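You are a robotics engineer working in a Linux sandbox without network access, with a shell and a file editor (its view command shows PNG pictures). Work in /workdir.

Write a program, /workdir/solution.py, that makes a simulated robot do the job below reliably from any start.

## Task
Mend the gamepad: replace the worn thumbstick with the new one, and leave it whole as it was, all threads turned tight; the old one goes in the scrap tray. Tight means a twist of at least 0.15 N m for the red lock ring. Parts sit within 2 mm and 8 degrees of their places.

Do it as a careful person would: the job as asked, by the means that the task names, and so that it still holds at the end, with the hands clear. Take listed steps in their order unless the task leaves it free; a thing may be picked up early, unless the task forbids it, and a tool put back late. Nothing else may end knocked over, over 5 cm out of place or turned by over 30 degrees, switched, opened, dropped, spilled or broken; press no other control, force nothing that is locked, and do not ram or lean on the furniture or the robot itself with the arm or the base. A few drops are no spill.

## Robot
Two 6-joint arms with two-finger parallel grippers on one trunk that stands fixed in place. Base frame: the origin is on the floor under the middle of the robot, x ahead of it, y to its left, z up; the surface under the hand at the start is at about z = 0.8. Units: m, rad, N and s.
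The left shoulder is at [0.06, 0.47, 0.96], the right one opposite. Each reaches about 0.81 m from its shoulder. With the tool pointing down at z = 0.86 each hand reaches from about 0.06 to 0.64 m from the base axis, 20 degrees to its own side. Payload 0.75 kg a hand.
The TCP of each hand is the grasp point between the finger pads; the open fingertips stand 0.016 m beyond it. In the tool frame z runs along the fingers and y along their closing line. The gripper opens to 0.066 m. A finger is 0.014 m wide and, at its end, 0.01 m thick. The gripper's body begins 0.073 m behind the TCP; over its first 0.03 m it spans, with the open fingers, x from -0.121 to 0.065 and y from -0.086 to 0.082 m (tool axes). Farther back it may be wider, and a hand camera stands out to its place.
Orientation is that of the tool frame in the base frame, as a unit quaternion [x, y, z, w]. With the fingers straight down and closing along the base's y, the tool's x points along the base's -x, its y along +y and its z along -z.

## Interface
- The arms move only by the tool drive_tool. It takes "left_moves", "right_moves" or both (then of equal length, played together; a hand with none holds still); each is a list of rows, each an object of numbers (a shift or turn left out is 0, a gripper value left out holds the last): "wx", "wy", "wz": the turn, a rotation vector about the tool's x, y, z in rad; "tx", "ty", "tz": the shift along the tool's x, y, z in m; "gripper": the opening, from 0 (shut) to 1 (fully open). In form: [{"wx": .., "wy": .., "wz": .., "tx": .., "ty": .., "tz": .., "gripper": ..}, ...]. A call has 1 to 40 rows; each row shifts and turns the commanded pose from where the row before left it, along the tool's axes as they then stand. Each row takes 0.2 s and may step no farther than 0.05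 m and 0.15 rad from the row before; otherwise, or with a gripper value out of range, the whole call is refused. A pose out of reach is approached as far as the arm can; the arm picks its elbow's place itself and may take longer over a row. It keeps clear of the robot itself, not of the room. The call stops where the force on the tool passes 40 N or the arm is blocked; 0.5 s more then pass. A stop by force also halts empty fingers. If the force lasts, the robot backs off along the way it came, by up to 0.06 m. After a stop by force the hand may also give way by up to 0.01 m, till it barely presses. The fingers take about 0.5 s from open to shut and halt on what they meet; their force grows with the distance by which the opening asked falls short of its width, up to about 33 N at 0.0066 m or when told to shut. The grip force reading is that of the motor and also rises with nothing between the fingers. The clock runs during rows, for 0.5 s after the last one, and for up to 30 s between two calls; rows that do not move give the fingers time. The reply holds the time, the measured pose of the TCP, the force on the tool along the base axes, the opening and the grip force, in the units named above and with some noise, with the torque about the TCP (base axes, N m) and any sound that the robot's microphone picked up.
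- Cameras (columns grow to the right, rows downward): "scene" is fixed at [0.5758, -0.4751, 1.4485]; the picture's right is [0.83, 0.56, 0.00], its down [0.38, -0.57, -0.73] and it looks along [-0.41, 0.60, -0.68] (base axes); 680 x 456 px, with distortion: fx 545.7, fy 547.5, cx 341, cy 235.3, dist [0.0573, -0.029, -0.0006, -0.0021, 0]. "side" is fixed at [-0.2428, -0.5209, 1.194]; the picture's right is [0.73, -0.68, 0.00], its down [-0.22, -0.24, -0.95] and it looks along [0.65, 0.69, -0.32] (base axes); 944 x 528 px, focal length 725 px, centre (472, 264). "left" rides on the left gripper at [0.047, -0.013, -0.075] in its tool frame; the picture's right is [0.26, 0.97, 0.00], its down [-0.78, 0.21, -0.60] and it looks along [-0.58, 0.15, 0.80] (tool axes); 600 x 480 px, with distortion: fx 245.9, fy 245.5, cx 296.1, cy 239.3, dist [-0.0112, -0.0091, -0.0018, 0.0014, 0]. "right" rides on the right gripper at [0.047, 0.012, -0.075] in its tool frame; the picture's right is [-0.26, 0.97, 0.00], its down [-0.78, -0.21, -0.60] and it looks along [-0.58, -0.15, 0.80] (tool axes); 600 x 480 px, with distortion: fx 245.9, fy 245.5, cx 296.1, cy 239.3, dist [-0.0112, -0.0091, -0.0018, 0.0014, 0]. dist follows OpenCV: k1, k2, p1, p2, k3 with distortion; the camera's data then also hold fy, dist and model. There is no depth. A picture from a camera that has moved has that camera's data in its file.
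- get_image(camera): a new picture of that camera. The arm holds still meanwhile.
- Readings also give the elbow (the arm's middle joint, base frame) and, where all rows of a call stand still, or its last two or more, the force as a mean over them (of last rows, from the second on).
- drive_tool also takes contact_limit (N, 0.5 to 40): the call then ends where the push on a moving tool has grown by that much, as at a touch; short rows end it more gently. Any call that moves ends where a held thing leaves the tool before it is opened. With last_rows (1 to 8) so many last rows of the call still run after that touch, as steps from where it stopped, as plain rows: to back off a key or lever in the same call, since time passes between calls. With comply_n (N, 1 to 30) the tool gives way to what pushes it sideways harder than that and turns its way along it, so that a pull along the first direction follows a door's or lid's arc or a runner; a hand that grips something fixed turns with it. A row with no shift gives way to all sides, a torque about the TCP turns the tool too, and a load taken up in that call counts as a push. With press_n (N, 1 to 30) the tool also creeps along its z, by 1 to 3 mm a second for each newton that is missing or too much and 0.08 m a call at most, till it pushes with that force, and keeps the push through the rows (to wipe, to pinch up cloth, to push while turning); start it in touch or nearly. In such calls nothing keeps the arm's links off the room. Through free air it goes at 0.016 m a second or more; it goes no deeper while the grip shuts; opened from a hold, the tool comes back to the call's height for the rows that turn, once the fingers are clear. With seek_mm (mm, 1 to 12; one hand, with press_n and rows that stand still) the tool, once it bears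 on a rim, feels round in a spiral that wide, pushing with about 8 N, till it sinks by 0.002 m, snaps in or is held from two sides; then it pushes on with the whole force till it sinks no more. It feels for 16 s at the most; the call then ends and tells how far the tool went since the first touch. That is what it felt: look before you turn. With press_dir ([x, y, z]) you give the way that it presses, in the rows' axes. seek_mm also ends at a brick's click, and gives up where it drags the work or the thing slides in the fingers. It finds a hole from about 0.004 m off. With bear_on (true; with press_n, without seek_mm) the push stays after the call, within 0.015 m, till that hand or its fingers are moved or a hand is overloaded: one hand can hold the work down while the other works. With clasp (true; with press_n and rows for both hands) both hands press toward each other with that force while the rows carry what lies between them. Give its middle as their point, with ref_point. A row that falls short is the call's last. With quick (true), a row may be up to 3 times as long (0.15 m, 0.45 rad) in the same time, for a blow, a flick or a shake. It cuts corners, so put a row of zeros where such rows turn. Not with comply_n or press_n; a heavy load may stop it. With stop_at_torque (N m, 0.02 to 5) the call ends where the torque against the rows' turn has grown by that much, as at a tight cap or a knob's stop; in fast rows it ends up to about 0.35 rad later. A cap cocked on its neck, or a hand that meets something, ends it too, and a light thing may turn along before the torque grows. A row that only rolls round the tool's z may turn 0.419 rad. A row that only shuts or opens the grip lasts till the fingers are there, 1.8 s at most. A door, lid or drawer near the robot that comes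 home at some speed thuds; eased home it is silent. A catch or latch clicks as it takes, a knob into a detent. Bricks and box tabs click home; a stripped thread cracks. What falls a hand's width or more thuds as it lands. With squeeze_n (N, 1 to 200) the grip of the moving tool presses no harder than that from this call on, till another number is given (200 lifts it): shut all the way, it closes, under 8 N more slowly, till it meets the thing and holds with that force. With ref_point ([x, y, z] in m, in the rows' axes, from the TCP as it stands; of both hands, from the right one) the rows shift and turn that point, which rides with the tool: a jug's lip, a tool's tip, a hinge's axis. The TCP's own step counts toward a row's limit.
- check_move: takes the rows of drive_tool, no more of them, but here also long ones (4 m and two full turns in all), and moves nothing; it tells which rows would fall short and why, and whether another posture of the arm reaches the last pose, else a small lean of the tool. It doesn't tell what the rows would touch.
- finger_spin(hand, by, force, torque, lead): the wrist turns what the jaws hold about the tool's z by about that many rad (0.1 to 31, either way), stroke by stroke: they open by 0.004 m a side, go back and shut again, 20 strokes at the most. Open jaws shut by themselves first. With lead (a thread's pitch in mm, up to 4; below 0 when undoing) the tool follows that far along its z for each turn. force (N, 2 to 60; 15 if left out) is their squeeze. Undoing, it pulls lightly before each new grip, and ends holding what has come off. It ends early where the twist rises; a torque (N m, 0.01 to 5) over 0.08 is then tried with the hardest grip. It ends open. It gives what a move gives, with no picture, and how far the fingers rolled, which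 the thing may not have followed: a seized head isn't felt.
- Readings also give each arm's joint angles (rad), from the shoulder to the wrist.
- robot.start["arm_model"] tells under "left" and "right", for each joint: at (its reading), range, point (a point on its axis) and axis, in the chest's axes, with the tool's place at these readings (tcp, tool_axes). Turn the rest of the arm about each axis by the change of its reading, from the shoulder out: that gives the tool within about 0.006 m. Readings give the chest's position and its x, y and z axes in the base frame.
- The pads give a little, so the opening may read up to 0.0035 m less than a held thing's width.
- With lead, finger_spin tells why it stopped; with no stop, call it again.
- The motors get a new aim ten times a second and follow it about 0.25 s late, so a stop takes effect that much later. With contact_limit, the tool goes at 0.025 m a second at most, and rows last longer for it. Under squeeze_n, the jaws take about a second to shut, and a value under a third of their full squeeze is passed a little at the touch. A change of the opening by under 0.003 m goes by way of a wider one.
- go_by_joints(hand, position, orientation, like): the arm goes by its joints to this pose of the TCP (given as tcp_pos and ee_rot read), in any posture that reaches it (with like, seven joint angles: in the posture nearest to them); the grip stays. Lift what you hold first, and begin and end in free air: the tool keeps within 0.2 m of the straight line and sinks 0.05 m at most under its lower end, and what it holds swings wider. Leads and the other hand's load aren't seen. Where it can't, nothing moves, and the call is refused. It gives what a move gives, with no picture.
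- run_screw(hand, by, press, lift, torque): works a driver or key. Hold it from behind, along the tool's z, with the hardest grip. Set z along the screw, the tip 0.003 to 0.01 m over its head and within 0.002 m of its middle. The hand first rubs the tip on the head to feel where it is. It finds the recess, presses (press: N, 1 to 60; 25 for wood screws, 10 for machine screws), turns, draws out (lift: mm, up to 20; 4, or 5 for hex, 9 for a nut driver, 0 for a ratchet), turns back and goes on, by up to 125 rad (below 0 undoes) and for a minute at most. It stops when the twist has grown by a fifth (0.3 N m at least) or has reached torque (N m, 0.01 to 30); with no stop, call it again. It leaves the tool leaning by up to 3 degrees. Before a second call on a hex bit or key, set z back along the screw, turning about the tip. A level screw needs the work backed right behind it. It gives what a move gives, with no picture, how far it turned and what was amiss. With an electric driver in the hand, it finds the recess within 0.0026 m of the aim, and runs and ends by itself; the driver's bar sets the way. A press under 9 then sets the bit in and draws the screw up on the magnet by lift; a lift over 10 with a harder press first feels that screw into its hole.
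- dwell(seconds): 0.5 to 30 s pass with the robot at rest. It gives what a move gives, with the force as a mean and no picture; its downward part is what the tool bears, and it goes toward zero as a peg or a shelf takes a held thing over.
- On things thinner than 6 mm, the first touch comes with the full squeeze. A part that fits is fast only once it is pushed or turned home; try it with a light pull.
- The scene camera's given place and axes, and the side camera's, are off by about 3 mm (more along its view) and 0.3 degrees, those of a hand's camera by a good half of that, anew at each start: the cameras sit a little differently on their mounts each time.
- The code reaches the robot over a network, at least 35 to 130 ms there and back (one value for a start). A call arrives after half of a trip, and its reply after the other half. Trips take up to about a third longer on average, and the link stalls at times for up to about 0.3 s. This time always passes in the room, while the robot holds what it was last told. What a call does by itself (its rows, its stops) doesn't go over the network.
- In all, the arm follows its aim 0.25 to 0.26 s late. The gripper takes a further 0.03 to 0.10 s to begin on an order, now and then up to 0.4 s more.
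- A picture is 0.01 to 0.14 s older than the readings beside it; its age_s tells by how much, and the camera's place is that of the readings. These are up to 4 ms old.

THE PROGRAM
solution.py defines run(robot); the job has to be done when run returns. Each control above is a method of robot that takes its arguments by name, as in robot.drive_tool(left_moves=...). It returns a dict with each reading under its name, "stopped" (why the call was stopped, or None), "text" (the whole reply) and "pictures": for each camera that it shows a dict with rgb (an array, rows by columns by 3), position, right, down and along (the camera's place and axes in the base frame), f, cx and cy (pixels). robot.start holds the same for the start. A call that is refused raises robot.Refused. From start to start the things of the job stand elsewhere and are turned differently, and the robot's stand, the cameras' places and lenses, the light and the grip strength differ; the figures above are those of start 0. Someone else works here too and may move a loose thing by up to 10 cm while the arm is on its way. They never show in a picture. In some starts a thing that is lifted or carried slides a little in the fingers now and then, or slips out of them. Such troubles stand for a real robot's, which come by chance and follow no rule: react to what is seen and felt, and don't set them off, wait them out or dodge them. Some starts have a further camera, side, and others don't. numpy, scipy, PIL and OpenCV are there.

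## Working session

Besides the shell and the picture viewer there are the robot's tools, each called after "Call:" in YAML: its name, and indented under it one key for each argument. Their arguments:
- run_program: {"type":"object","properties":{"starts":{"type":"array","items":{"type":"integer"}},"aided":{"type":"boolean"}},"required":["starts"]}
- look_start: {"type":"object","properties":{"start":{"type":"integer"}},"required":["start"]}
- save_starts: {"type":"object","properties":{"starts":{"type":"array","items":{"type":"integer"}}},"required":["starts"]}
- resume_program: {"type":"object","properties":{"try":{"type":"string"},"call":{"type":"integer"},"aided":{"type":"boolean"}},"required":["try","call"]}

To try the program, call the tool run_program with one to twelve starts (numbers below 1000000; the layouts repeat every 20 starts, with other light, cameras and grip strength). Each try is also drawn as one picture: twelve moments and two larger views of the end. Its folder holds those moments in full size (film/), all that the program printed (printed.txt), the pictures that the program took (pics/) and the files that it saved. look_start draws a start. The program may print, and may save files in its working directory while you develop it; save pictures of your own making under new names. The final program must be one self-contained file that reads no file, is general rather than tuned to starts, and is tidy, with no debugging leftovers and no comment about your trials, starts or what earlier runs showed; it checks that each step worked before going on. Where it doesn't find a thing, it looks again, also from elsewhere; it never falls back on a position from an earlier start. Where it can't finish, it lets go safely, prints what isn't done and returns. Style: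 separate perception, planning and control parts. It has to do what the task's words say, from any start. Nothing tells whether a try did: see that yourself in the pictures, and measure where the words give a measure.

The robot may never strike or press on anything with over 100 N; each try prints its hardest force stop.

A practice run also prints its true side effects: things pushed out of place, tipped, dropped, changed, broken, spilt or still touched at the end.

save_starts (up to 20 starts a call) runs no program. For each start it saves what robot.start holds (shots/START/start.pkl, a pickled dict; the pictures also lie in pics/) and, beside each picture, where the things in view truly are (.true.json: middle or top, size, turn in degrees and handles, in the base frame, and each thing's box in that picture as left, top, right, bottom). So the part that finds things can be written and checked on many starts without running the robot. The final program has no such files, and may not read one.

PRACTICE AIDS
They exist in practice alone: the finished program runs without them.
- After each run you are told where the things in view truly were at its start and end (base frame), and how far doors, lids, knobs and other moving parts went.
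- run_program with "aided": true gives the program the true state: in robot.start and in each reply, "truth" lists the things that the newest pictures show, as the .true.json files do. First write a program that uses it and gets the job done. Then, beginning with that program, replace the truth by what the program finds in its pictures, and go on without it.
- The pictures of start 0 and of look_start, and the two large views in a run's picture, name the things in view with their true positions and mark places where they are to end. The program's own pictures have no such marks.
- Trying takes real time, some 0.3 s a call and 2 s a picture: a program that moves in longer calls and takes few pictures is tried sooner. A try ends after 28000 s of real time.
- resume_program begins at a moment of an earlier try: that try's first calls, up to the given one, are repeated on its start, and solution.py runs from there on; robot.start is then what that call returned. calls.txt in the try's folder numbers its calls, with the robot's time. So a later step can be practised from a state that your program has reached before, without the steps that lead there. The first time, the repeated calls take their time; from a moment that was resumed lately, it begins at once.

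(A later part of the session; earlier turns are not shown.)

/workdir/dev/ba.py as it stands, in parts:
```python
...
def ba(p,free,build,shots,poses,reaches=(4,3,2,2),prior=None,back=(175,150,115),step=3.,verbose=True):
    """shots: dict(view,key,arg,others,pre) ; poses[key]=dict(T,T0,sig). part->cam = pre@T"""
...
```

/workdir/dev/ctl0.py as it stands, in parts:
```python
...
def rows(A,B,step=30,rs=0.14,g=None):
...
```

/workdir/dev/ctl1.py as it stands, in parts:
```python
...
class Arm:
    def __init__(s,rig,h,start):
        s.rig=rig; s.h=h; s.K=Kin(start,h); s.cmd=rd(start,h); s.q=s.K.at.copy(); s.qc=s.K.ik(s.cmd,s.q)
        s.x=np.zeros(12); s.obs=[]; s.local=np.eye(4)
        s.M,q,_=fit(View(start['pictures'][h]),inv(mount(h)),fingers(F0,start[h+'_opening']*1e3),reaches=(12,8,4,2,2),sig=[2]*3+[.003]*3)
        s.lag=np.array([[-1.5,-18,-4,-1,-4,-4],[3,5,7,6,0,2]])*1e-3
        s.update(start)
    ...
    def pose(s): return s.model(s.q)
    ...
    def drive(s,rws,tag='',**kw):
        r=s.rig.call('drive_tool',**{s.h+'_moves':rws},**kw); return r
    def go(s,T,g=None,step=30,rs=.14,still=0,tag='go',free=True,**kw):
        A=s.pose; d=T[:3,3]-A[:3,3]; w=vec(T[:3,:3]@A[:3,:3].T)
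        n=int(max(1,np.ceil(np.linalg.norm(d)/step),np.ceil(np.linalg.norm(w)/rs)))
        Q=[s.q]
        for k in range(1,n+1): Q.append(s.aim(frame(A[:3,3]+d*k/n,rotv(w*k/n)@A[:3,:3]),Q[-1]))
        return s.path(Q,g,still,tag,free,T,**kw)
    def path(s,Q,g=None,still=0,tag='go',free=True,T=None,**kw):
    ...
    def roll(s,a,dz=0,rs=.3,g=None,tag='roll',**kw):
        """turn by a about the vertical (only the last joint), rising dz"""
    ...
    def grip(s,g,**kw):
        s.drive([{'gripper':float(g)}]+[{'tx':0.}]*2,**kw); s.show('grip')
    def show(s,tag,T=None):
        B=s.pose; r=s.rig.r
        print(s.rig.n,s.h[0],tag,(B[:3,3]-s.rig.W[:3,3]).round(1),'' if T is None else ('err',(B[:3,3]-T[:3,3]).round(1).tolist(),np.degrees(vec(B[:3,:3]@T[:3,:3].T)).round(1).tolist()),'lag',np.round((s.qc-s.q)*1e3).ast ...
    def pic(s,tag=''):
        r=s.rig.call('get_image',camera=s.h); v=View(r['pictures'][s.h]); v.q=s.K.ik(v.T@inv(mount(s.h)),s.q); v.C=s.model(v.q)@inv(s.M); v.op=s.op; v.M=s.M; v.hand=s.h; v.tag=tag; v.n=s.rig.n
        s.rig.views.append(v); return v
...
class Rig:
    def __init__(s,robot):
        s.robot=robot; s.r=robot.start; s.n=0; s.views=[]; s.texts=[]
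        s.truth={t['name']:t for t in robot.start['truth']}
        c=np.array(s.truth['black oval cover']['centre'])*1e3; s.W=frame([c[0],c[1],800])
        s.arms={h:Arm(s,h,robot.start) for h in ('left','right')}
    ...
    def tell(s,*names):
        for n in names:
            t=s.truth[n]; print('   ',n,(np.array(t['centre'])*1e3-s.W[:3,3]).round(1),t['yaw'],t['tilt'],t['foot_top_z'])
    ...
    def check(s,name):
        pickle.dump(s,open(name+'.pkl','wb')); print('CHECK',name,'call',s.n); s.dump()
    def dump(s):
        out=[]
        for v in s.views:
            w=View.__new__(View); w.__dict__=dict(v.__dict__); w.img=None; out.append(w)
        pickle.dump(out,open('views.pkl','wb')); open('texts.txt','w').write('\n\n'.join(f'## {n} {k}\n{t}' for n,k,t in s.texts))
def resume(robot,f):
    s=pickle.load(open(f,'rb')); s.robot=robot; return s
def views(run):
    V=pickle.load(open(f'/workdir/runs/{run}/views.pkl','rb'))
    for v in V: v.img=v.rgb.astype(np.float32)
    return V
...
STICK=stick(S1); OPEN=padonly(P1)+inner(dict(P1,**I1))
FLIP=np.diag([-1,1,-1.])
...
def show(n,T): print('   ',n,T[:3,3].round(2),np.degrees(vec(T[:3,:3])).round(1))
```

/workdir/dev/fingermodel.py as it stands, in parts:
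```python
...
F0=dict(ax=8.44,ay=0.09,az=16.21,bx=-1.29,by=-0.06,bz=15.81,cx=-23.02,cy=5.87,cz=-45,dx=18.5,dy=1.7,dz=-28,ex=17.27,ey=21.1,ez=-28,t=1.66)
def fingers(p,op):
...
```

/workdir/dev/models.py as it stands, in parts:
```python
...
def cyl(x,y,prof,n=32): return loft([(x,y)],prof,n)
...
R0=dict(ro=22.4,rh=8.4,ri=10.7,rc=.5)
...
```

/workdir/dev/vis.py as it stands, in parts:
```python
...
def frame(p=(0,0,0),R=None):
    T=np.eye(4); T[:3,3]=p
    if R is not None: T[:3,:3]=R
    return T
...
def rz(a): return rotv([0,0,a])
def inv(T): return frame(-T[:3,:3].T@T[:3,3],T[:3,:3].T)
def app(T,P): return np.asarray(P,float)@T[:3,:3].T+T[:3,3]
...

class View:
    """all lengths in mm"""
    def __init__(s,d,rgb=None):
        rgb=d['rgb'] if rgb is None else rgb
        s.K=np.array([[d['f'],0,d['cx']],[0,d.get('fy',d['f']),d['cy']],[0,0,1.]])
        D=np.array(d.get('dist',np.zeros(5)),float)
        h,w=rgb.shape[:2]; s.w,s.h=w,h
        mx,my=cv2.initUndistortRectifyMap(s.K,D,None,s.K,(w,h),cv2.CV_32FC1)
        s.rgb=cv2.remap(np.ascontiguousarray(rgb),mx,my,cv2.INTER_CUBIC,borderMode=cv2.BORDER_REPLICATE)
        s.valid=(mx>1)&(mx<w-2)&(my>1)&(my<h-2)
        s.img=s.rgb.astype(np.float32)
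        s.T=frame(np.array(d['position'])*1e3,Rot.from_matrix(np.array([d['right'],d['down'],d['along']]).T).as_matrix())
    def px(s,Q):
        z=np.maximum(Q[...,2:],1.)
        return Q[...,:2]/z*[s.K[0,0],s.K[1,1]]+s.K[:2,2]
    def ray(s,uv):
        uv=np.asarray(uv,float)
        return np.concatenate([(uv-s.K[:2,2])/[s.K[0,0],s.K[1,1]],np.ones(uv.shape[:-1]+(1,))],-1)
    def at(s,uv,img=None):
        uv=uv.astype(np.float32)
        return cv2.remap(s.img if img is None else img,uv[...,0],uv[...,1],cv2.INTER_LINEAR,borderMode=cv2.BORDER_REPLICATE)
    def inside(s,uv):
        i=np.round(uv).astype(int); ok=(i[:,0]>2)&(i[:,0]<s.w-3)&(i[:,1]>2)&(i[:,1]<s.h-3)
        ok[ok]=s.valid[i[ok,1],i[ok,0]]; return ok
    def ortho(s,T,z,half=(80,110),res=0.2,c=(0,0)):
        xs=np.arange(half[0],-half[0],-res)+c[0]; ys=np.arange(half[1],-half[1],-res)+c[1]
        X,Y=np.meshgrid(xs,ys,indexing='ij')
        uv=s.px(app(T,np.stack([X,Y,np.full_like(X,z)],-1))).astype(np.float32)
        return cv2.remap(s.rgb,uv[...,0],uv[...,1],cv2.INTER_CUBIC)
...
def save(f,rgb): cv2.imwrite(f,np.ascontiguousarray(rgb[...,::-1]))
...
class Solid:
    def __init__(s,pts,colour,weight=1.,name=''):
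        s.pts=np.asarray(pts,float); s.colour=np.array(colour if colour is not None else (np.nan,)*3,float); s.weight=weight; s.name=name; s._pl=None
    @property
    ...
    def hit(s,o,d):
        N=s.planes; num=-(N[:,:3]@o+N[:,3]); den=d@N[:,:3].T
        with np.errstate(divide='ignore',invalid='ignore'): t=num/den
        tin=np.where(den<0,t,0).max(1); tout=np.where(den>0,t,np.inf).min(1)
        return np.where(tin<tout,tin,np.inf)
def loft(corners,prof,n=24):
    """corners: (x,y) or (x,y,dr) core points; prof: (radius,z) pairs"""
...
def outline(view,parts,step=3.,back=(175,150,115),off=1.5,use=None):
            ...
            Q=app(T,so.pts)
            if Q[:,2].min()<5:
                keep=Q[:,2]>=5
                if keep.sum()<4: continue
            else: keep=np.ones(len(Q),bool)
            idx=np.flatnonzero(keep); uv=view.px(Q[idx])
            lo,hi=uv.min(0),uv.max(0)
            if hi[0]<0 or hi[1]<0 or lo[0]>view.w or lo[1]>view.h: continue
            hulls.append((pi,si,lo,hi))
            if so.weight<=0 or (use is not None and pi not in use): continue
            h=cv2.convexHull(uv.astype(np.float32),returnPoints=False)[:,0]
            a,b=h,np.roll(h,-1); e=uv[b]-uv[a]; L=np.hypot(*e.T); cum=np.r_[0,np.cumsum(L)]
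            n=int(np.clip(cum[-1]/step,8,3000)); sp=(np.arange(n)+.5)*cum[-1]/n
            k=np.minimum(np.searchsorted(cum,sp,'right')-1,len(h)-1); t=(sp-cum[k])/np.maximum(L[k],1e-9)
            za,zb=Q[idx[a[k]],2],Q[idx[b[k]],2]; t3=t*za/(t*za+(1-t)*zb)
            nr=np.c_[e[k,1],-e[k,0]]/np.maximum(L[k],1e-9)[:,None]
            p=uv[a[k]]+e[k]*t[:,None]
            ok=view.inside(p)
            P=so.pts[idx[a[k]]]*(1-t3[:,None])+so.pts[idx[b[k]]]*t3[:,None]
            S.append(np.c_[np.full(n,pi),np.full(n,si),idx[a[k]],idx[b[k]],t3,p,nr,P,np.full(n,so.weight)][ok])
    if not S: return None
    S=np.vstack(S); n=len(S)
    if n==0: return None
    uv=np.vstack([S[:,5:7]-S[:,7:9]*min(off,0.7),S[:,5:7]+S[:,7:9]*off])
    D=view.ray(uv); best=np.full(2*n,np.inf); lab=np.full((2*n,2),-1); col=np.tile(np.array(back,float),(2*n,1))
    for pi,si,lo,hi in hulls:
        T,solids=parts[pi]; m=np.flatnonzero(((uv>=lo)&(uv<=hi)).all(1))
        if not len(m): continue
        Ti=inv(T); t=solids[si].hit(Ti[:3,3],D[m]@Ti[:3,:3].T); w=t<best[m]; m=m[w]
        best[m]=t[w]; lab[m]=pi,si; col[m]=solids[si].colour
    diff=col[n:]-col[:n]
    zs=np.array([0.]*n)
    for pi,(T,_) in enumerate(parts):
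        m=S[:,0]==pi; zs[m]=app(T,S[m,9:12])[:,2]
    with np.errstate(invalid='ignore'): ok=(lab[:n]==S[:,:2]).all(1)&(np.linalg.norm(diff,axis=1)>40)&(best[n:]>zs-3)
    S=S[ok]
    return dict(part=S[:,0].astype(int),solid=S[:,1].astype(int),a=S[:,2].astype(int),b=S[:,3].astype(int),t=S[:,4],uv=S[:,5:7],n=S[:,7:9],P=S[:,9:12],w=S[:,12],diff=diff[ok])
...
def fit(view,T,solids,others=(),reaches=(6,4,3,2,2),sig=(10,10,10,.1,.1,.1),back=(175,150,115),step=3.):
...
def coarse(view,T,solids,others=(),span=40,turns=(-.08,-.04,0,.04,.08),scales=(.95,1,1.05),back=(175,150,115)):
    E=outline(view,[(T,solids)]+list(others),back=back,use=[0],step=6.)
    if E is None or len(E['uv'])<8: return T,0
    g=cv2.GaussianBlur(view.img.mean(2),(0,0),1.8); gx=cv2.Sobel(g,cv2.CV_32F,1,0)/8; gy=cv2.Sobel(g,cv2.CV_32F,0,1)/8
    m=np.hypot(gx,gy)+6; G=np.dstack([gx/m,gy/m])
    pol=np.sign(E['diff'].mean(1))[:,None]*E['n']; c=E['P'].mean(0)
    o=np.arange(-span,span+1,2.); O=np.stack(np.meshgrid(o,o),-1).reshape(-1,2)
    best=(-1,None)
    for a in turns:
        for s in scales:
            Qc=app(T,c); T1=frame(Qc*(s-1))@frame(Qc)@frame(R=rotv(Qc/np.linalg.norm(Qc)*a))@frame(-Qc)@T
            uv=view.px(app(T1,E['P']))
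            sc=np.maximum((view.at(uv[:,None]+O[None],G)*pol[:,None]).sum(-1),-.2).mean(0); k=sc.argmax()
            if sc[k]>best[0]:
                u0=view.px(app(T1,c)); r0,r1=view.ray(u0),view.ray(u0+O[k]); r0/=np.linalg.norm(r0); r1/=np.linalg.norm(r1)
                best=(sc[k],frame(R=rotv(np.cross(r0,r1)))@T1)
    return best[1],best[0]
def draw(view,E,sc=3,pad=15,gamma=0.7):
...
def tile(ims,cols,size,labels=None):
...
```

View /workdir/pics/a.png

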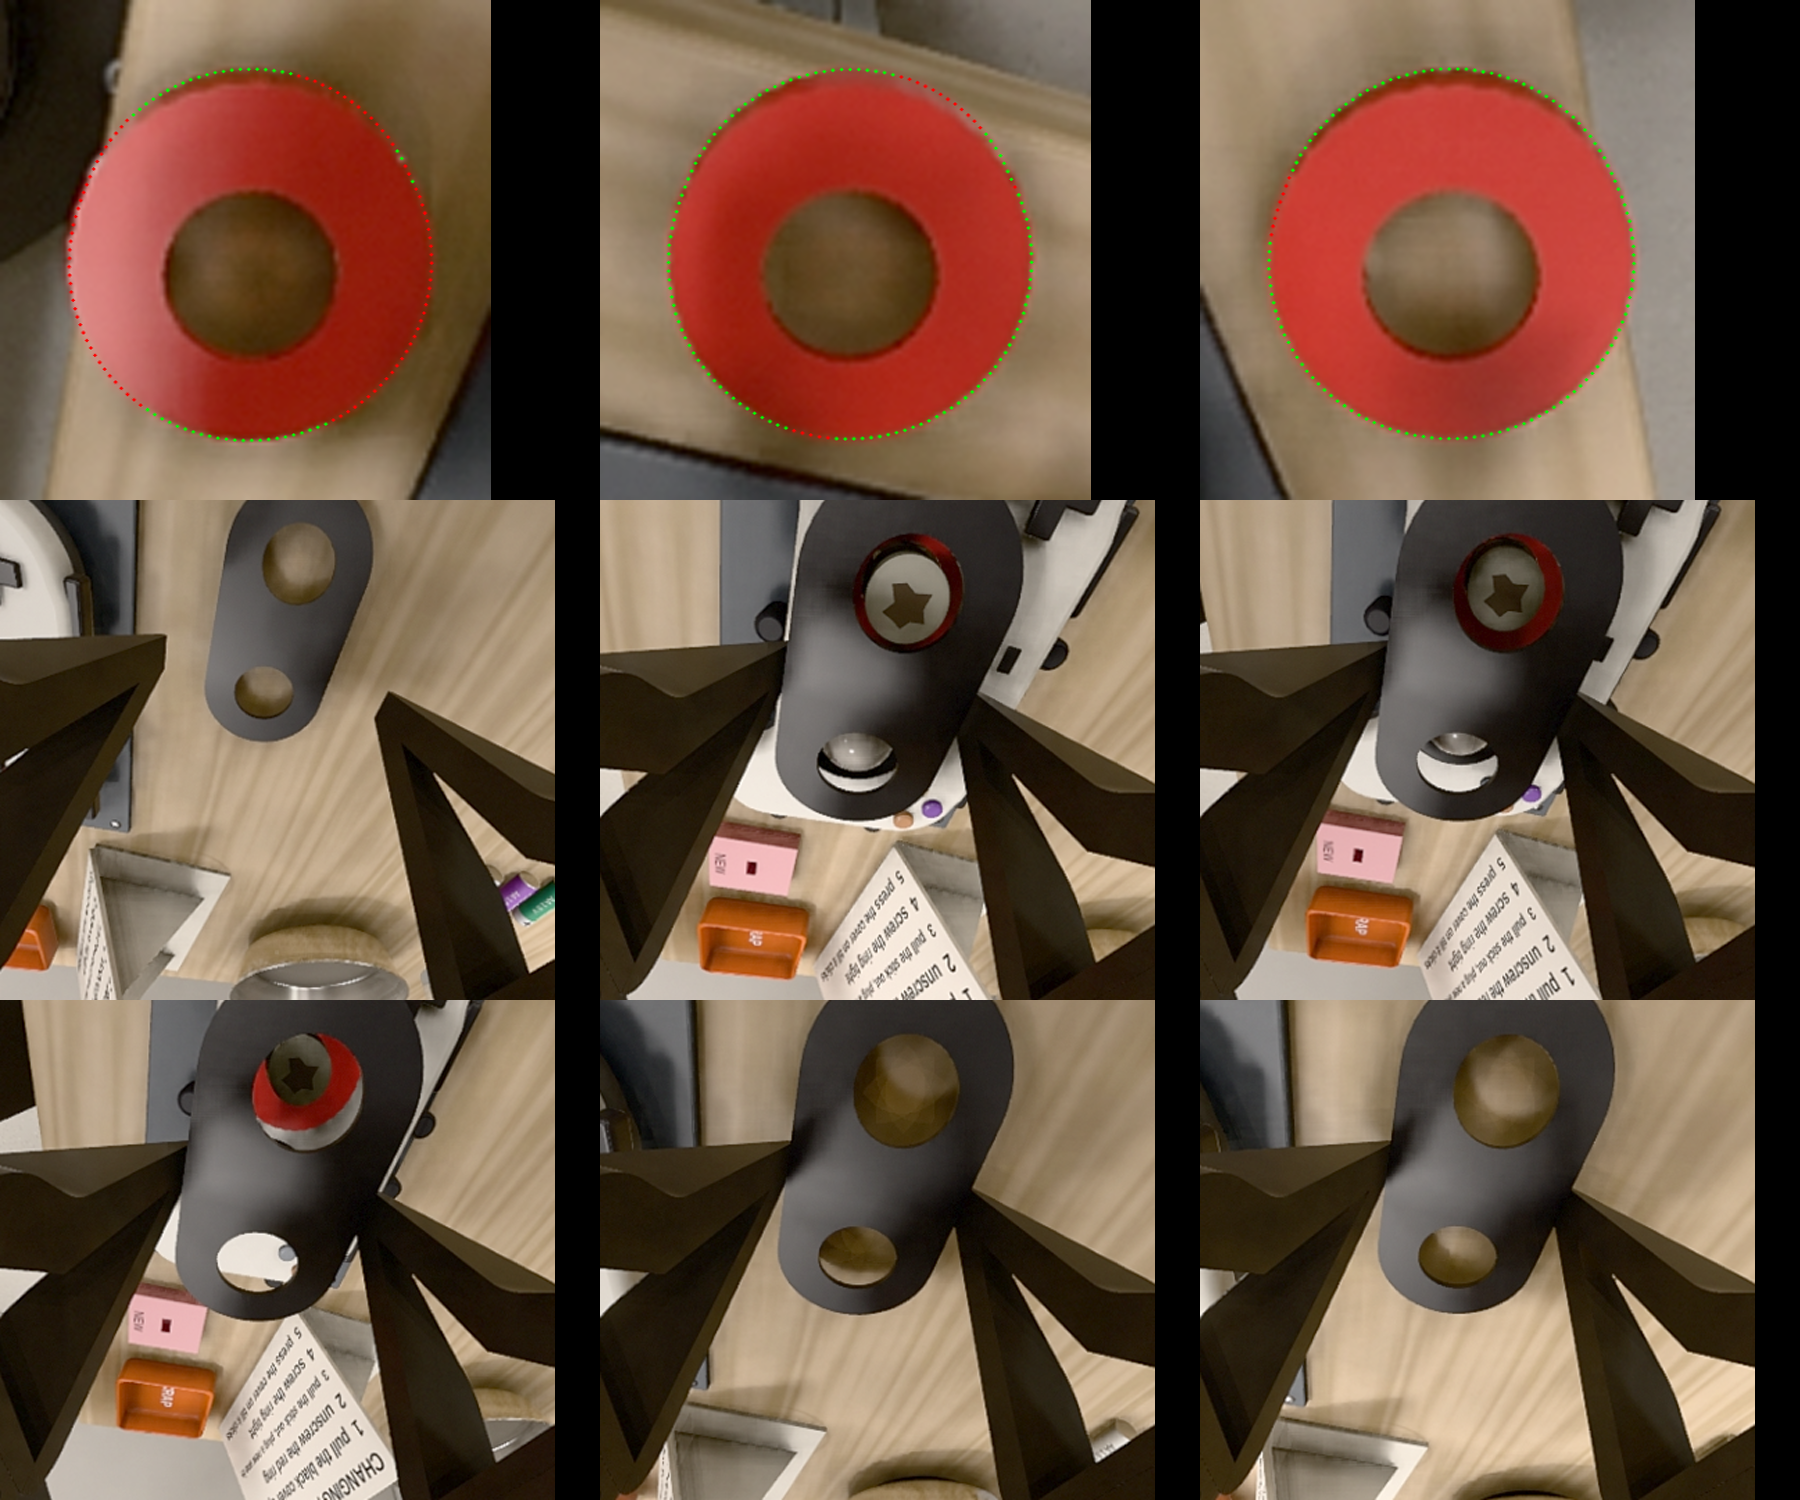

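```bash
cd /workdir/dev; cp vis.py vis_old.py; python - <<'E'
s=open('vis.py').read()
s=s.replace('''class View:''','''def tone(rgb):
    c=np.asarray(rgb,np.float32); m=c.mean(-1); k=170/(m+40)
    return np.stack([m*1.7,(c[...,0]-c[...,1])*k,(c[...,1]-c[...,2])*k],-1)
class View:''')
s=s.replace("s.img=s.rgb.astype(np.float32)","s.img=tone(s.rgb)")
s=s.replace('''def __init__(s,pts,colour,weight=1.,name=''):
        s.pts=np.asarray(pts,float); s.colour=np.array(colour if colour is not None else (np.nan,)*3,float);''','''def __init__(s,pts,colour,weight=1.,name='',holes=(),hole=False):
        s.holes=holes; s.hole=hole; s.pts=np.asarray(pts,float); s.colour=tone(colour if colour is not None else (np.nan,)*3);''')
s=s.replace('''        return np.where(tin<tout,tin,np.inf)''','''        for x,y,z,r in s.holes:
            p=o+d*((z-o[2])/d[:,2:]); tout=np.where(np.hypot(p[:,0]-x,p[:,1]-y)<r,0,tout)
        return np.where(tin<tout,tin,np.inf)''')
s=s.replace("            hulls.append((pi,si,lo,hi))\n","            if not so.hole: hulls.append((pi,si,lo,hi))\n")
s=s.replace("nr=np.c_[e[k,1],-e[k,0]]/np.maximum(L[k],1e-9)[:,None]","nr=np.c_[e[k,1],-e[k,0]]/np.maximum(L[k],1e-9)[:,None]*(-1 if so.hole else 1)")
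s=s.replace("P,np.full(n,so.weight)][ok])","P,np.full(n,so.weight),np.full(n,0 if so.hole else si)][ok])")
s=s.replace("np.tile(np.array(back,float),(2*n,1))","np.tile(tone(back),(2*n,1))")
s=s.replace("(lab[:n]==S[:,:2]).all(1)","(lab[:n]==S[:,[0,13]]).all(1)")
s=s.replace("g=cv2.GaussianBlur(view.img.mean(2),(0,0),1.8)","g=cv2.GaussianBlur(view.img[...,0]/1.7,(0,0),1.8)").replace("np.sign(E['diff'].mean(1))","np.sign(E['diff'][:,0])")
open('vis.py','w').write(s)
s=open('ctl1.py').read().replace("v.img=v.rgb.astype(np.float32)","v.img=tone(v.rgb)"); open('ctl1.py','w').write(s)
s=open('models.py').read(); s=s[:s.index('R0=dict')]+'''R0=dict(ro=22.3,rh=8.4,ri=10.7)
def ring(p):
    g=type('P',(),p)
    return [Solid(cyl(0,0,[(g.ro,0),(g.ro,g.rh)],48),RED,1,'ring',[(0,0,g.rh,g.ri)]),Solid(cyl(0,0,[(g.ri,g.rh)],48),None,1,hole=True)]
C0=dict(cr=25.84,cl=25.91,ch=10.9,h1=12,h2=12,y1=26,y2=-26)
def cover(p):
    g=type('P',(),p); H=[(0,g.y1,g.ch,g.h1),(0,g.y2,g.ch,g.h2)]
    return [Solid(loft([(0,g.cl),(0,-g.cl)],[(g.cr,0),(g.cr,g.ch)],48),(55,55,58),1,'cover',H)]+[Solid(cyl(0,y,[(r,z)],48),None,1,hole=True) for x,y,z,r in H]
'''
open('models.py','w').write(s)
E
cat > t14.py <<'E'
from ctl1 import *
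from ba import ba
V=[v for v in views('019_start0') if v.tag=='ring']; shots=[];poses={}
for k,v in enumerate(V):
    oth=[(v.M,fingers(F0,v.op))]; T,q,E=fit(v,inv(v.C)@frame([271,134,800]),ring(R0),oth,sig=[3,3,.5,.01,.01,.01]); print(q,(v.C@T)[:3,3])
    poses[k]=dict(T=T,T0=inv(v.C)@frame([271,134,800]),sig=[3,3,.5,.01,.01,.01]); shots.append(dict(view=v,key=k,others=oth))
P=ba(R0,list(R0),lambda p,a:ring(p),shots,poses,step=2)
ims=[draw(s['view'],s['E'],4) for s in shots]
shots=[];poses={}
for k,v in enumerate([views('008_start0')[0]]+views('007_start0')[1:3]+[v for v in views('014_start0') if v.tag=='new side'][:1]):
    oth=[(v.M,fingers(F0,v.op))]; T0=inv(v.C)@frame([489,147,800]); T,sc=coarse(v,T0,cover(C0),oth,span=20); T,q,E=fit(v,T,cover(C0),oth,sig=[3,3,3,.03,.03,.05]); print(q,(v.C@T)[:3,3])
    poses[k]=dict(T=T,T0=T0,sig=[5,5,1.5,.02,.02,.05]); shots.append(dict(view=v,key=k,others=oth))
P=ba(C0,['h1','h2','y1','y2'],lambda p,a:cover(p),shots,poses,step=2)
ims+=[draw(s['view'],s['E'],3) for s in shots[:3]]
save('../pics/a.png',tile(ims,3,(600,500)))
E
python t14.py
```

```text
0.6146493554115295 [270.805 134.695 799.357]
0.8629093766212463 [271.098 135.059 799.233]
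0.8934360146522522 [270.934 135.167 799.248]
reach 4 n 592 inl 0.892 med 0.162
reach 3 n 581 inl 0.888 med 0.165
reach 2 n 581 inl 0.886 med 0.163
reach 2 n 580 inl 0.884 med 0.157
{'ro': (22.37, 0.13), 'rh': (7.1, 0.5), 'ri': (10.2, 0.07)}
0.6933739185333252 [489.498 146.17  800.217]
0.626266598701477 [485.76  148.099 800.621]
0.7215229868888855 [486.118 148.118 800.169]
0.6904053092002869 [488.288 147.307 801.274]
reach 4 n 1491 inl 0.76 med 0.099
reach 3 n 1509 inl 0.756 med 0.098
reach 2 n 1509 inl 0.756 med 0.099
reach 2 n 1509 inl 0.756 med 0.099
{'h1': (12.54, 0.06), 'h2': (12.23, 0.08), 'y1': (26.35, 0.08), 'y2': (-25.05, 0.1)}
```

View /workdir/pics/a.png

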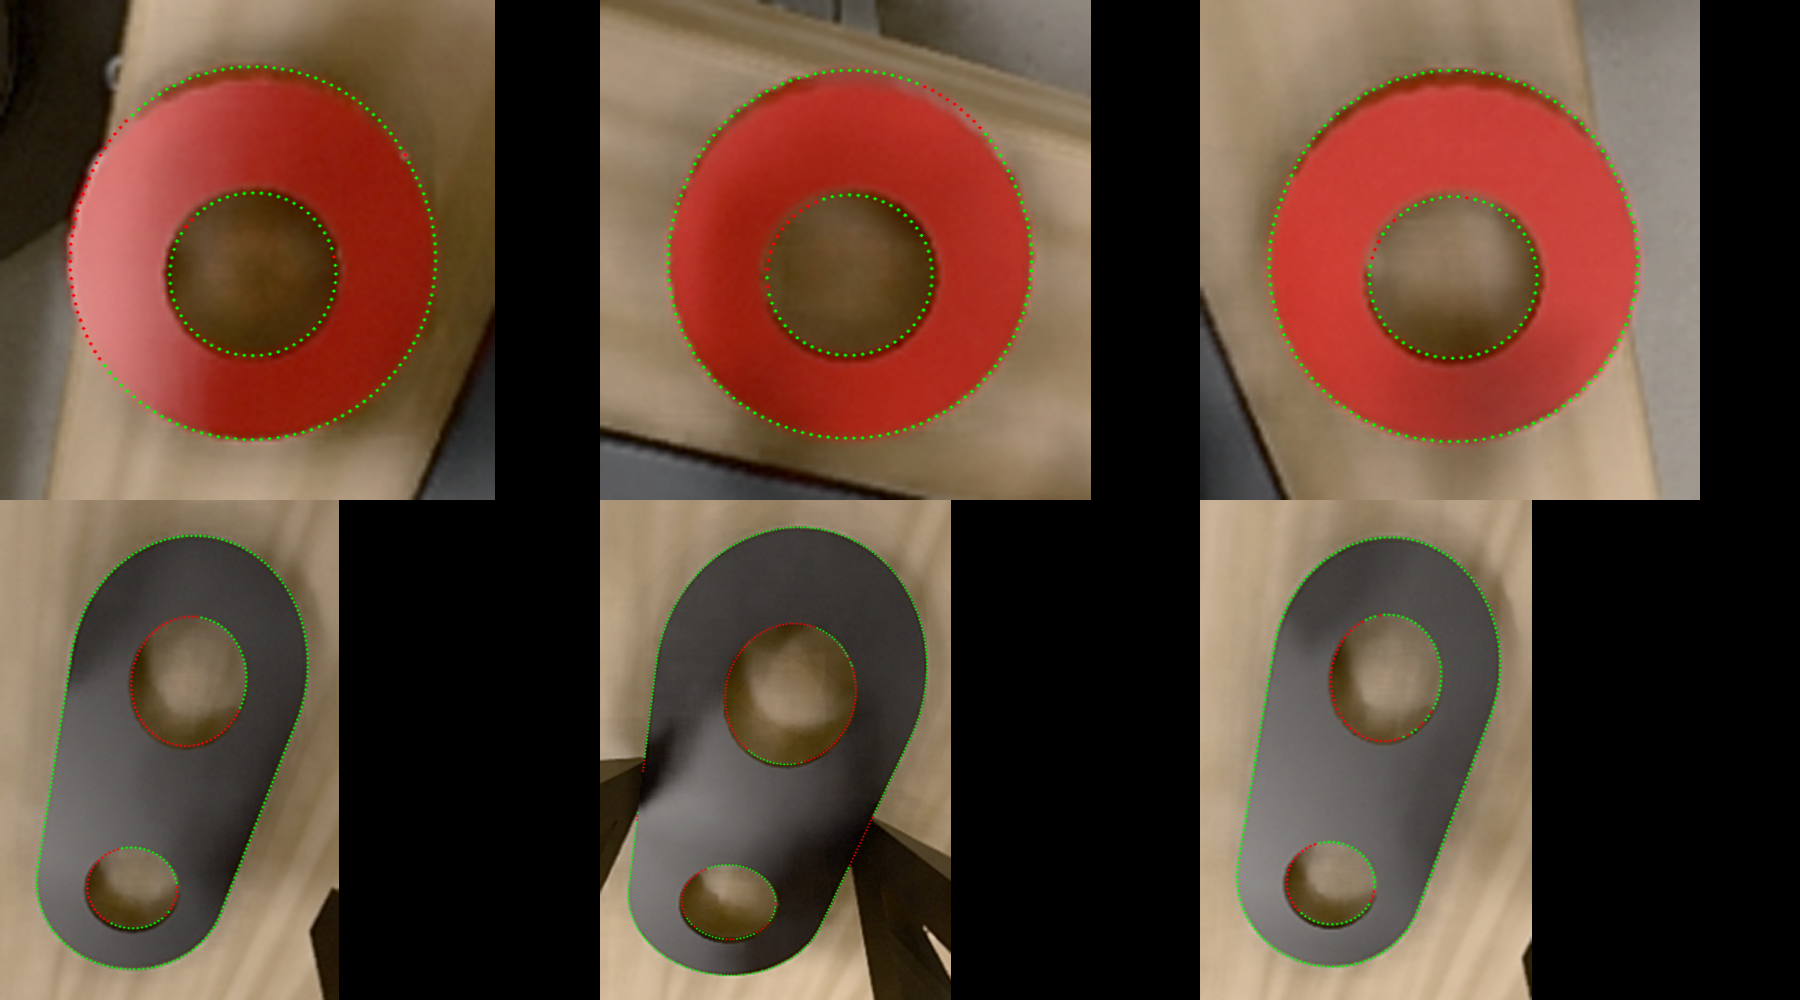

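```bash
cd /workdir/dev; python - <<'E'
s=open('vis.py').read()
s=s.replace("p=o+d*((z-o[2])/d[:,2:]); tout=np.where(np.hypot(p[:,0]-x,p[:,1]-y)<r,0,tout)","e=[np.hypot(*(o[:2]+d[:,:2]*((h-o[2])/d[:,2:])-(x,y)).T) for h in (z,z-2)]; tout=np.where(np.maximum(*e)<r,0,tout)")
open('vis.py','w').write(s)
s=open('models.py').read()
s=s.replace("Solid(cyl(0,0,[(g.ri,g.rh)],48),None,1,hole=True)]","]+[Solid(cyl(0,0,[(g.ri,g.rh-d)],48),None,.6,hole=True) for d in (0,2)]")
s=s.replace("[Solid(cyl(0,y,[(r,z)],48),None,1,hole=True) for x,y,z,r in H]","[Solid(cyl(0,y,[(r,z-d)],48),None,.6,hole=True) for x,y,z,r in H for d in (0,2)]").replace('h1=12,h2=12','h1=12.8,h2=12.8')
open('models.py','w').write(s)
E
python t14.py; cd ..
cat > solution.py <<'E'
import sys; sys.path.insert(0,'/workdir/dev')
from plan0 import *
RING=ring(dict(ro=22.35,rh=8.2,ri=10.6))
def run(robot):
    R=resume(robot,'/workdir/runs/019_start0/atring.pkl'); L=R.arms['left']; o=R.W[:3,3]; Pd=R.Pd
    S=frame([271,134,800]); G=frame([0,0,17.5],FLIP)
    v=L.pic('hover'); oth=[(v.M,fingers(F0,v.op))]
    T,q,E=fit(v,inv(v.C)@S,RING,oth,step=2,sig=[3,3,1]+[.01,.01,.01]); show(q,v.C@T); S=frame((v.C@T)[:3,3])
    L.go(S@inv(G),step=5); L.grip(0,squeeze_n=20); R.tell('red lock ring')
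    def held(v,G,oth=[]):
        T,q,E=fit(v,v.M@G,RING,[(v.M,fingers(F0,v.op))]+oth,step=2,sig=[2,.5,1]+[.02,.03,.001]); G=inv(v.M)@T; show(f'held {q:.2f}',G@frame(R=FLIP)); return G
    G=held(L.pic('held'),G)
    L.go(frame([0,0,70])@S@inv(G),step=10); G=held(L.pic('held'),G); R.tell('red lock ring')
    seat=frame([0,26,31.4],rz(np.radians(60))); ST=frame([0,26,16],rz(np.radians(-90)))
    FULL=OPEN+[Solid(app(ST,s.pts),None,s.weight) for s in STICK]
    for a,b in zip(FULL[len(OPEN):],STICK): a.colour=b.colour
    def aim(h): return Pd@frame([0,0,h])@seat@inv(G)
    L.go(aim(45)); 
    for h in (32,26,22,20):
        L.go(aim(h),step=3); v=L.pic('ins'); G=held(v,G,[(inv(v.C)@Pd,FULL)])
        T,q,E=fit(v,inv(v.C)@Pd,FULL,[(v.M,fingers(F0,v.op)),(v.M@G,RING)],step=2); Pd=v.C@T; show(f'pad {q:.2f}',inv(R.W)@Pd); show('ring in seat',inv(Pd@frame([0,26,31.4]))@v.C@v.M@G); R.tell('red lock ring')
    for h in (16,12,8,5,3,1,-1):
        r=L.go(aim(h),step=2,free=False,tag=f'h{h}'); show('ring in seat',inv(Pd@frame([0,26,31.4]))@L.pose@G)
    L.pic('on'); R.tell('red lock ring')
    R.Pd=Pd; R.G=G; R.check('on')
    for k in range(8):
        L.roll(-.5,dz=-.12); print('     z',(inv(Pd@frame([0,26,31.4]))@L.pose@G)[:3,3].round(2))
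    L.pic('on'); R.tell('red lock ring'); R.check('stroke')
E
```

```text
0.5977723002433777 [270.831 134.689 799.322]
0.8571481108665466 [271.162 135.049 799.274]
0.8672623038291931 [270.938 135.183 799.305]
reach 4 n 758 inl 0.883 med 0.267
reach 3 n 746 inl 0.878 med 0.242
reach 2 n 745 inl 0.872 med 0.239
reach 2 n 743 inl 0.878 med 0.237
{'ro': (22.16, 0.13), 'rh': (8.09, 0.53), 'ri': (10.22, 0.07)}
0.6538783311843872 [489.5   146.153 800.223]
0.6332798600196838 [485.795 148.118 800.473]
0.6855414509773254 [486.135 148.101 800.083]
0.5148774981498718 [497.282 151.184 795.199]
reach 4 n 1913 inl 0.646 med 0.112
reach 3 n 1913 inl 0.652 med 0.107
reach 2 n 1914 inl 0.651 med 0.109
reach 2 n 1912 inl 0.651 med 0.105
{'h1': (12.83, 0.06), 'h2': (12.76, 0.08), 'y1': (26.02, 0.09), 'y2': (-25.69, 0.11)}
```

Call:
resume_program:
  try: "019_start0"
  call: 271
  aided: true

```text
start 0: the program ran to its end; ended at 351 s after 32 calls; force stops 0; side effects: pad body is still touched; pad ring is still touched; picture: runs/020_start0/film.png
truly, at the start (base frame, m): new thumbstick middle [0.384, 0.216, 0.82], turned 3.0 degrees; red lock ring middle [0.363, 0.121, 0.835], turned -90.0 degrees; black oval cover middle [0.363, 0.095, 0.837], turned -90.0 degrees; worn thumbstick middle [0.363, 0.121, 0.836], turned -90.0 degrees; pad scrap top [0.332, -0.153, 0.804], turned -90.0 degrees; spare part block middle [0.325, -0.057, 0.806], turned -90.0 degrees; scrap tray middle [0.332, -0.153, 0.811], turned -90.0 degrees; white gamepad middle [0.367, 0.095, 0.826], turned -90.0 degrees; repair card middle [0.444, -0.117, 0.85], turned -97.0 degrees; white trackball middle [0.47, 0.285, 0.818], turned -114.0 degrees; blue parts tray middle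 [0.47, 0.285, 0.808], turned -114.0 degrees; kitchen scale tare button middle [0.564, 0.335, 0.819], slid to -0.0 (shut 0.0, open 0.002); grey resin ball cup middle [0.67, 0.22, 0.806], turned -90.0 degrees; steel parts dish middle [0.6, -0.13, 0.821], turned -90.0 degrees; kitchen scale middle [0.65, 0.39, 0.809], turned -90.0 degrees; cell tester key middle [0.688, 0.092, 0.818], slid to -0.0 (shut 0.0, open 0.002)
truly, at the end (base frame, m): new thumbstick middle [0.364, 0.12, 0.836], turned -95.0 degrees; red lock ring middle [0.364, 0.121, 0.838], turned 143.0 degrees; black oval cover middle [0.489, 0.147, 0.806], turned -90.0 degrees; worn thumbstick middle [0.325, -0.139, 0.814], turned -65.0 degrees; pad scrap top [0.333, -0.154, 0.804], turned -90.0 degrees; white gamepad middle [0.367, 0.094, 0.826], turned -93.0 degrees; spare part block middle [0.325, -0.057, 0.806], turned -90.0 degrees; white trackball middle [0.47, 0.285, 0.818], turned -114.0 degrees; blue parts tray middle [0.47, 0.285, 0.808], turned -114.0 degrees; repair card middle [0.444, -0.117, 0.85], turned -97.0 degrees; scrap tray middle [0.333, -0.154, 0.811], turned -90.0 degrees; kitchen scale tare button middle [0.564, 0.335, 0.819], slid to -0.0 (shut 0.0, open 0.002); grey resin ball cup middle [0.67, 0.22, 0.806], turned -90.0 degrees; cell tester key middle [0.688, 0.092, 0.818], slid to -0.0 (shut 0.0, open 0.002); top drawer middle [0.438, 0.03, 0.537], slid to 0.0 (shut 0.0, open 0.315); white battery cell middle [0.679, 0.0, 0.807], turned -90.0 degrees
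truly, parts that move: kitchen scale tare button slides from 0 (shut) to 2 (open) mm: -0 at the start, -0 to -0 on the way, -0 at the end; cell tester key slides from 0 (shut) to 2 (open) mm: -0 at the start, -0 to -0 on the way, -0 at the end; top drawer slides from 0 (shut) to 315 (open) mm: 0 at the start, 0 to 0 on the way, 0 at the end
8 l h12 [ 0.5 24.7 59.9] ('err', [0.8, -0.3, 0.4], [-0.1, 0.0, -0.7]) lag [  0   6  10   3 -14  16] F [0.8 0.1 2.7] [0.04 0.17 0.02] op 44.0 18.9  
    ring in seat [ 0.81 -0.29 12.36] [-0.1  0.1 59.3]
289 l h8 [ 0.3 24.6 55.1] ('err', [0.6, -0.4, -0.4], [-0.1, -0.1, -0.7]) lag [ 1  6  6  5 -8 16] F [ 0.9 -0.4  3. ] [0.07 0.16 0.  ] op 44.0 18.6  
    ring in seat [ 0.67 -0.39  7.57] [-0.2 -0.  59.3]
290 l h5 [ 0.3 24.3 52.9] ('err', [0.6, -0.7, 0.4], [0.1, -0.0, -0.7]) lag [ -1   4  12   6 -17  15] F [-0.5  0.1  2.9] [ 0.11  0.17 -0.03] op 44.0 18.8  
    ring in seat [ 0.64 -0.63  5.38] [ 0.  -0.  59.3]
291 l h3 [ 0.6 23.8 52.1] ('err', [0.8, -1.1, 1.6], [-0.3, -0.2, -0.6]) lag [ -1   2  10   5 -12  14] F [ 3.3 -3.7  5.7] [ 0.26  0.09 -0.06] op 44.0 19.1  
    ring in seat [ 0.91 -1.16  4.55] [-0.3 -0.  59.4]
292 l h1 [ 0.6 23.5 51.6] ('err', [0.9, -1.4, 3.0], [-0.4, -0.2, -0.6]) lag [ -1  11  11   4 -14  14] F [ 1.7 -2.2  9.9] [ 0.38  0.18 -0.1 ] op 44.0 18.6  
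    ring in seat [ 0.99 -1.51  4.04] [-0.4 -0.  59.4]
293 l h-1 [ 0.3 23.1 51. ] ('err', [0.6, -1.9, 4.4], [-0.5, -0.5, -0.6]) lag [ -3  16   7   4 -11  11] F [-1.2  0.8 10.9] [ 0.19  0.22 -0.03] op 44.0 19.1  
    ring in seat [ 0.77 -2.02  3.39] [-0.7 -0.2 59.4]
    red lock ring [ 0. 22. 40.] 6.0 4 [0.834, 0.846]
CHECK on call 294
295 l roll [-1.7 22.3 50.2]  lag [ -8  15   5   5 -13 -11] F [-4.9  4.3 10.5] [ 0.03 -0.13  0.11] op 44.0 19.3  
     z [-1.37 -2.74  2.6 ]
296 l roll [ 0.6 23.7 49.6]  lag [  0  13   7   0 -15 -13] F [-3.3  3.4  8.9] [0.08 0.13 0.07] op 44.1 19.2  
     z [ 0.8  -1.32  2.02]
297 l roll [ 2.  25.4 49.6]  lag [  5  16   4   0 -14 -27] F [-2.6  2.2 11.2] [0.02 0.2  0.08] op 44.1 18.9  
     z [2.16 0.45 2.02]
298 l roll [ 1.5 24.8 48. ]  lag [  4  13   3   3 -12   5] F [-4.3  5.4 10.6] [ 0.2  -0.04  0.03] op 44.1 18.5  
     z [ 1.7  -0.08  0.44]
299 l roll [ 1.1 24.5 47.7]  lag [  2  12   3   6 -12   0] F [-2.4  2.1  8.9] [ 0.06 -0.09  0.05] op 44.1 19.5  
     z [ 1.32 -0.3   0.18]
300 l roll [ 0.7 24.8 47.6]  lag [  3  12   3   7 -12   1] F [-3.2  3.9  7.4] [-0.1  -0.16  0.05] op 44.1 19.2  
     z [ 0.96  0.03 -0.  ]
301 l roll [ 0.3 24.9 47.2]  lag [  2  12   2   9 -10   1] F [-2.9  4.3 10.3] [-0.08 -0.16  0.03] op 44.1 18.5  
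     z [ 0.66  0.14 -0.38]
302 l roll [ 2.6 26.4 46.6]  lag [  8  11   2   9  -5 -70] F [-2.9  4.8  6.5] [0.1  0.01 0.61] op 44.3 19.8  
     z [ 3.02  1.63 -0.98]
    red lock ring [ 1. 26. 38.] 143.0 0 [0.834, 0.842]
CHECK stroke call 303
```

```bash
cd /workdir; head -44 runs/020_start0/printed.txt | cut -c1-170 
```

```text
    0.8809340000152588 [271.4  134.85 798.84] [0.1 0.2 0. ]
273 l go [-91.2  39.1  16.7] ('err', [0.4, -0.7, 0.3], [-0.2, -0.1, 0.2]) lag [-3 10  2  9 -7 -2] F [ 1.  -0.6  2.9] [ 0.19  0.03 -0.1 ] op 66.3 0.0  
274 l grip [-91.4  39.5  16.1]  lag [-4  9  2 10 -7 -3] F [-0.6  0.2  5.3] [0.16 0.04 0.03] op 44.0 18.7  
    red lock ring [-92.  38.   4.] -52.0 0 [0.8, 0.808]
    held 0.83 [-0.05  0.01 16.7 ] [-0.2  0.7 -0. ]
276 l go [-90.9  39.7  85.8] ('err', [1.0, -0.2, 0.3], [0.0, -0.3, 0.1]) lag [  0 -15 -10   7  -1   0] F [ 1.3 -0.7 -5.7] [-0.19 -0.04  0.05] op 44.0 19.3  
    held 0.70 [ 0.08  0.01 16.52] [-0.2  1.3 -0. ]
    red lock ring [-91.  38.  74.] -52.0 1 [0.869, 0.879]
278 l go [ 1.  25.1 91.7] ('err', [1.7, 0.6, -1.0], [0.1, 0.1, -0.3]) lag [ 0  5 -7  1 -4  4] F [-5.5  6.3 -1.2] [-0.08 -0.13 -0.03] op 44.0 19.0  
279 l go [ 0.5 25.  78.6] ('err', [1.1, 0.6, -1.0], [0.4, 0.2, 0.2]) lag [  3   2  10   3 -18   1] F [ 1.1 -0.2  2. ] [ 0.17  0.05 -0.04] op 44.0 19.1  
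    held 0.83 [ 0.34 -0.13 16.  ] [ 0.2  1.3 -0. ]
    pad 0.93 [-0.5  -0.65  0.09] [-0.1 -0.  -0.6]
    ring in seat [ 0.8  -1.   31.64] [ 0.1 -0.5 60.3]
    red lock ring [ 1. 24. 67.] 7.0 2 [0.862, 0.872]
281 l go [-1.6 23.3 74.3] ('err', [-1.2, -2.2, 0.8], [0.2, -0.1, 0.5]) lag [ -9   5  11  14 -17  -1] F [-0.2 -0.2  2.8] [ 0.18  0.08 -0.07] op 44.0 19.0  
    held 0.87 [ 0.14 -0.12 16.18] [ 0.9  1.1 -0. ]
    pad 0.94 [-0.62 -1.05 -0.15] [-0.1 -0.1 -0.6]
    ring in seat [-1.18 -2.56 26.83] [-0.6 -0.8 60.5]
    red lock ring [-2. 22. 62.] 7.0 1 [0.858, 0.867]
283 l go [-0.6 21.9 70.3] ('err', [-0.1, -2.9, 0.9], [-0.5, 0.0, -0.2]) lag [-4  6 -4  5 -9  4] F [-4.9  6.1 -0.5] [-0.09 -0.19  0.01] op 44.0 18.5  
    held 0.93 [ 0.07 -0.09 16.28] [ 1.2  1.  -0. ]
    pad 0.95 [-0.63 -0.74 -0.13] [-0.1 -0.1 -0.6]
    ring in seat [-0.47 -3.98 22.86] [-0.6 -0.1 59.8]
    red lock ring [-1. 21. 59.] 7.0 1 [0.854, 0.863]
285 l go [-0.2 24.1 67.8] ('err', [0.1, -1.0, 0.3], [-0.2, -0.1, -0.6]) lag [-4  6  8  1 -7 13] F [ 0.7 -1.5  2.5] [-0.04 -0.05  0.03] op 44.0 19.0  
    held 0.92 [ 0.06 -0.09 16.31] [ 1.1  1.  -0. ]
    pad 0.93 [-0.56 -0.79 -0.1 ] [-0.1 -0.1 -0.6]
    ring in seat [-0.05 -1.73 20.27] [-0.2  0.1 59.4]
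    red lock ring [ 0. 23. 56.] 6.0 1 [0.851, 0.861]
287 l h16 [ 0.2 25.  62.9] ('err', [0.5, 0.1, -0.6], [-0.1, 0.0, -0.6]) lag [ -1   6   6   2 -10  15] F [ 0.8 -0.4  2.7] [0.12 0.16 0.  ] op 44.0 18.6  
    ring in seat [ 0.47  0.04 15.37] [-0.1  0.  59.4]
288 l h12 [ 0.5 24.7 59.9] ('err', [0.8, -0.3, 0.4], [-0.1, 0.0, -0.7]) lag [  0   6  10   3 -14  16] F [0.8 0.1 2.7] [0.04 0.17 0.02] op 44.0 18.9  
    ring in seat [ 0.81 -0.29 12.36] [-0.1  0.1 59.3]
289 l h8 [ 0.3 24.6 55.1] ('err', [0.6, -0.4, -0.4], [-0.1, -0.1, -0.7]) lag [ 1  6  6  5 -8 16] F [ 0.9 -0.4  3. ] [0.07 0.16 0.  ] op 44.0 18.6  
    ring in seat [ 0.67 -0.39  7.57] [-0.2 -0.  59.3]
290 l h5 [ 0.3 24.3 52.9] ('err', [0.6, -0.7, 0.4], [0.1, -0.0, -0.7]) lag [ -1   4  12   6 -17  15] F [-0.5  0.1  2.9] [ 0.11  0.17 -0.03] op 44.0 18.8  
    ring in seat [ 0.64 -0.63  5.38] [ 0.  -0.  59.3]
291 l h3 [ 0.6 23.8 52.1] ('err', [0.8, -1.1, 1.6], [-0.3, -0.2, -0.6]) lag [ -1   2  10   5 -12  14] F [ 3.3 -3.7  5.7] [ 0.26  0.09 -0.06] op 44.0 19.1  
    ring in seat [ 0.91 -1.16  4.55] [-0.3 -0.  59.4]
292 l h1 [ 0.6 23.5 51.6] ('err', [0.9, -1.4, 3.0], [-0.4, -0.2, -0.6]) lag [ -1  11  11   4 -14  14] F [ 1.7 -2.2  9.9] [ 0.38  0.18 -0.1 ] op 44.0 18.6  
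    ring in seat [ 0.99 -1.51  4.04] [-0.4 -0.  59.4]
293 l h-1 [ 0.3 23.1 51. ] ('err', [0.6, -1.9, 4.4], [-0.5, -0.5, -0.6]) lag [ -3  16   7   4 -11  11] F [-1.2  0.8 10.9] [ 0.19  0.22 -0.03] op 44.0 19.1  
    ring in seat [ 0.77 -2.02  3.39] [-0.7 -0.2 59.4]
    red lock ring [ 0. 22. 40.] 6.0 4 [0.834, 0.846]
```

```bash
cd /workdir; cat > solution.py <<'E'
import sys; sys.path.insert(0,'/workdir/dev')
from plan0 import *
def run(robot):
    R=Rig(robot); o=R.W[:3,3]; rng=np.random.default_rng(1); out={}
    for h,T0 in (('left',mk(o+[0,26,130],-90)),):
        L=R.arms[h]; C=rd(robot.start,h); log=[]
        def mv(T,step,jig):
            nonlocal C
            rws=rows(C,T,step=step)
            if jig: rws+=[{'wz':.03},{'wz':-.03}]
            r=L.drive(rws); C=T; log.append((T,jig,len(rws),{k:v for k,v in r.items() if k.startswith(h) or k=='t'}))
        mv(T0,30,0); T=T0
        for k in range(160):
            s=rng.choice([1.,3.,8.]); d=rng.normal(0,s,3)*[.6,.6,1]-.15*(T[:3,3]-T0[:3,3])
            T=frame(d)@T; mv(T,rng.choice([2,5,30]),k>=50)
        out[h]=(L.K,log)
    pickle.dump(out,open('servo.pkl','wb'))
E
```

```text
(no output)
```

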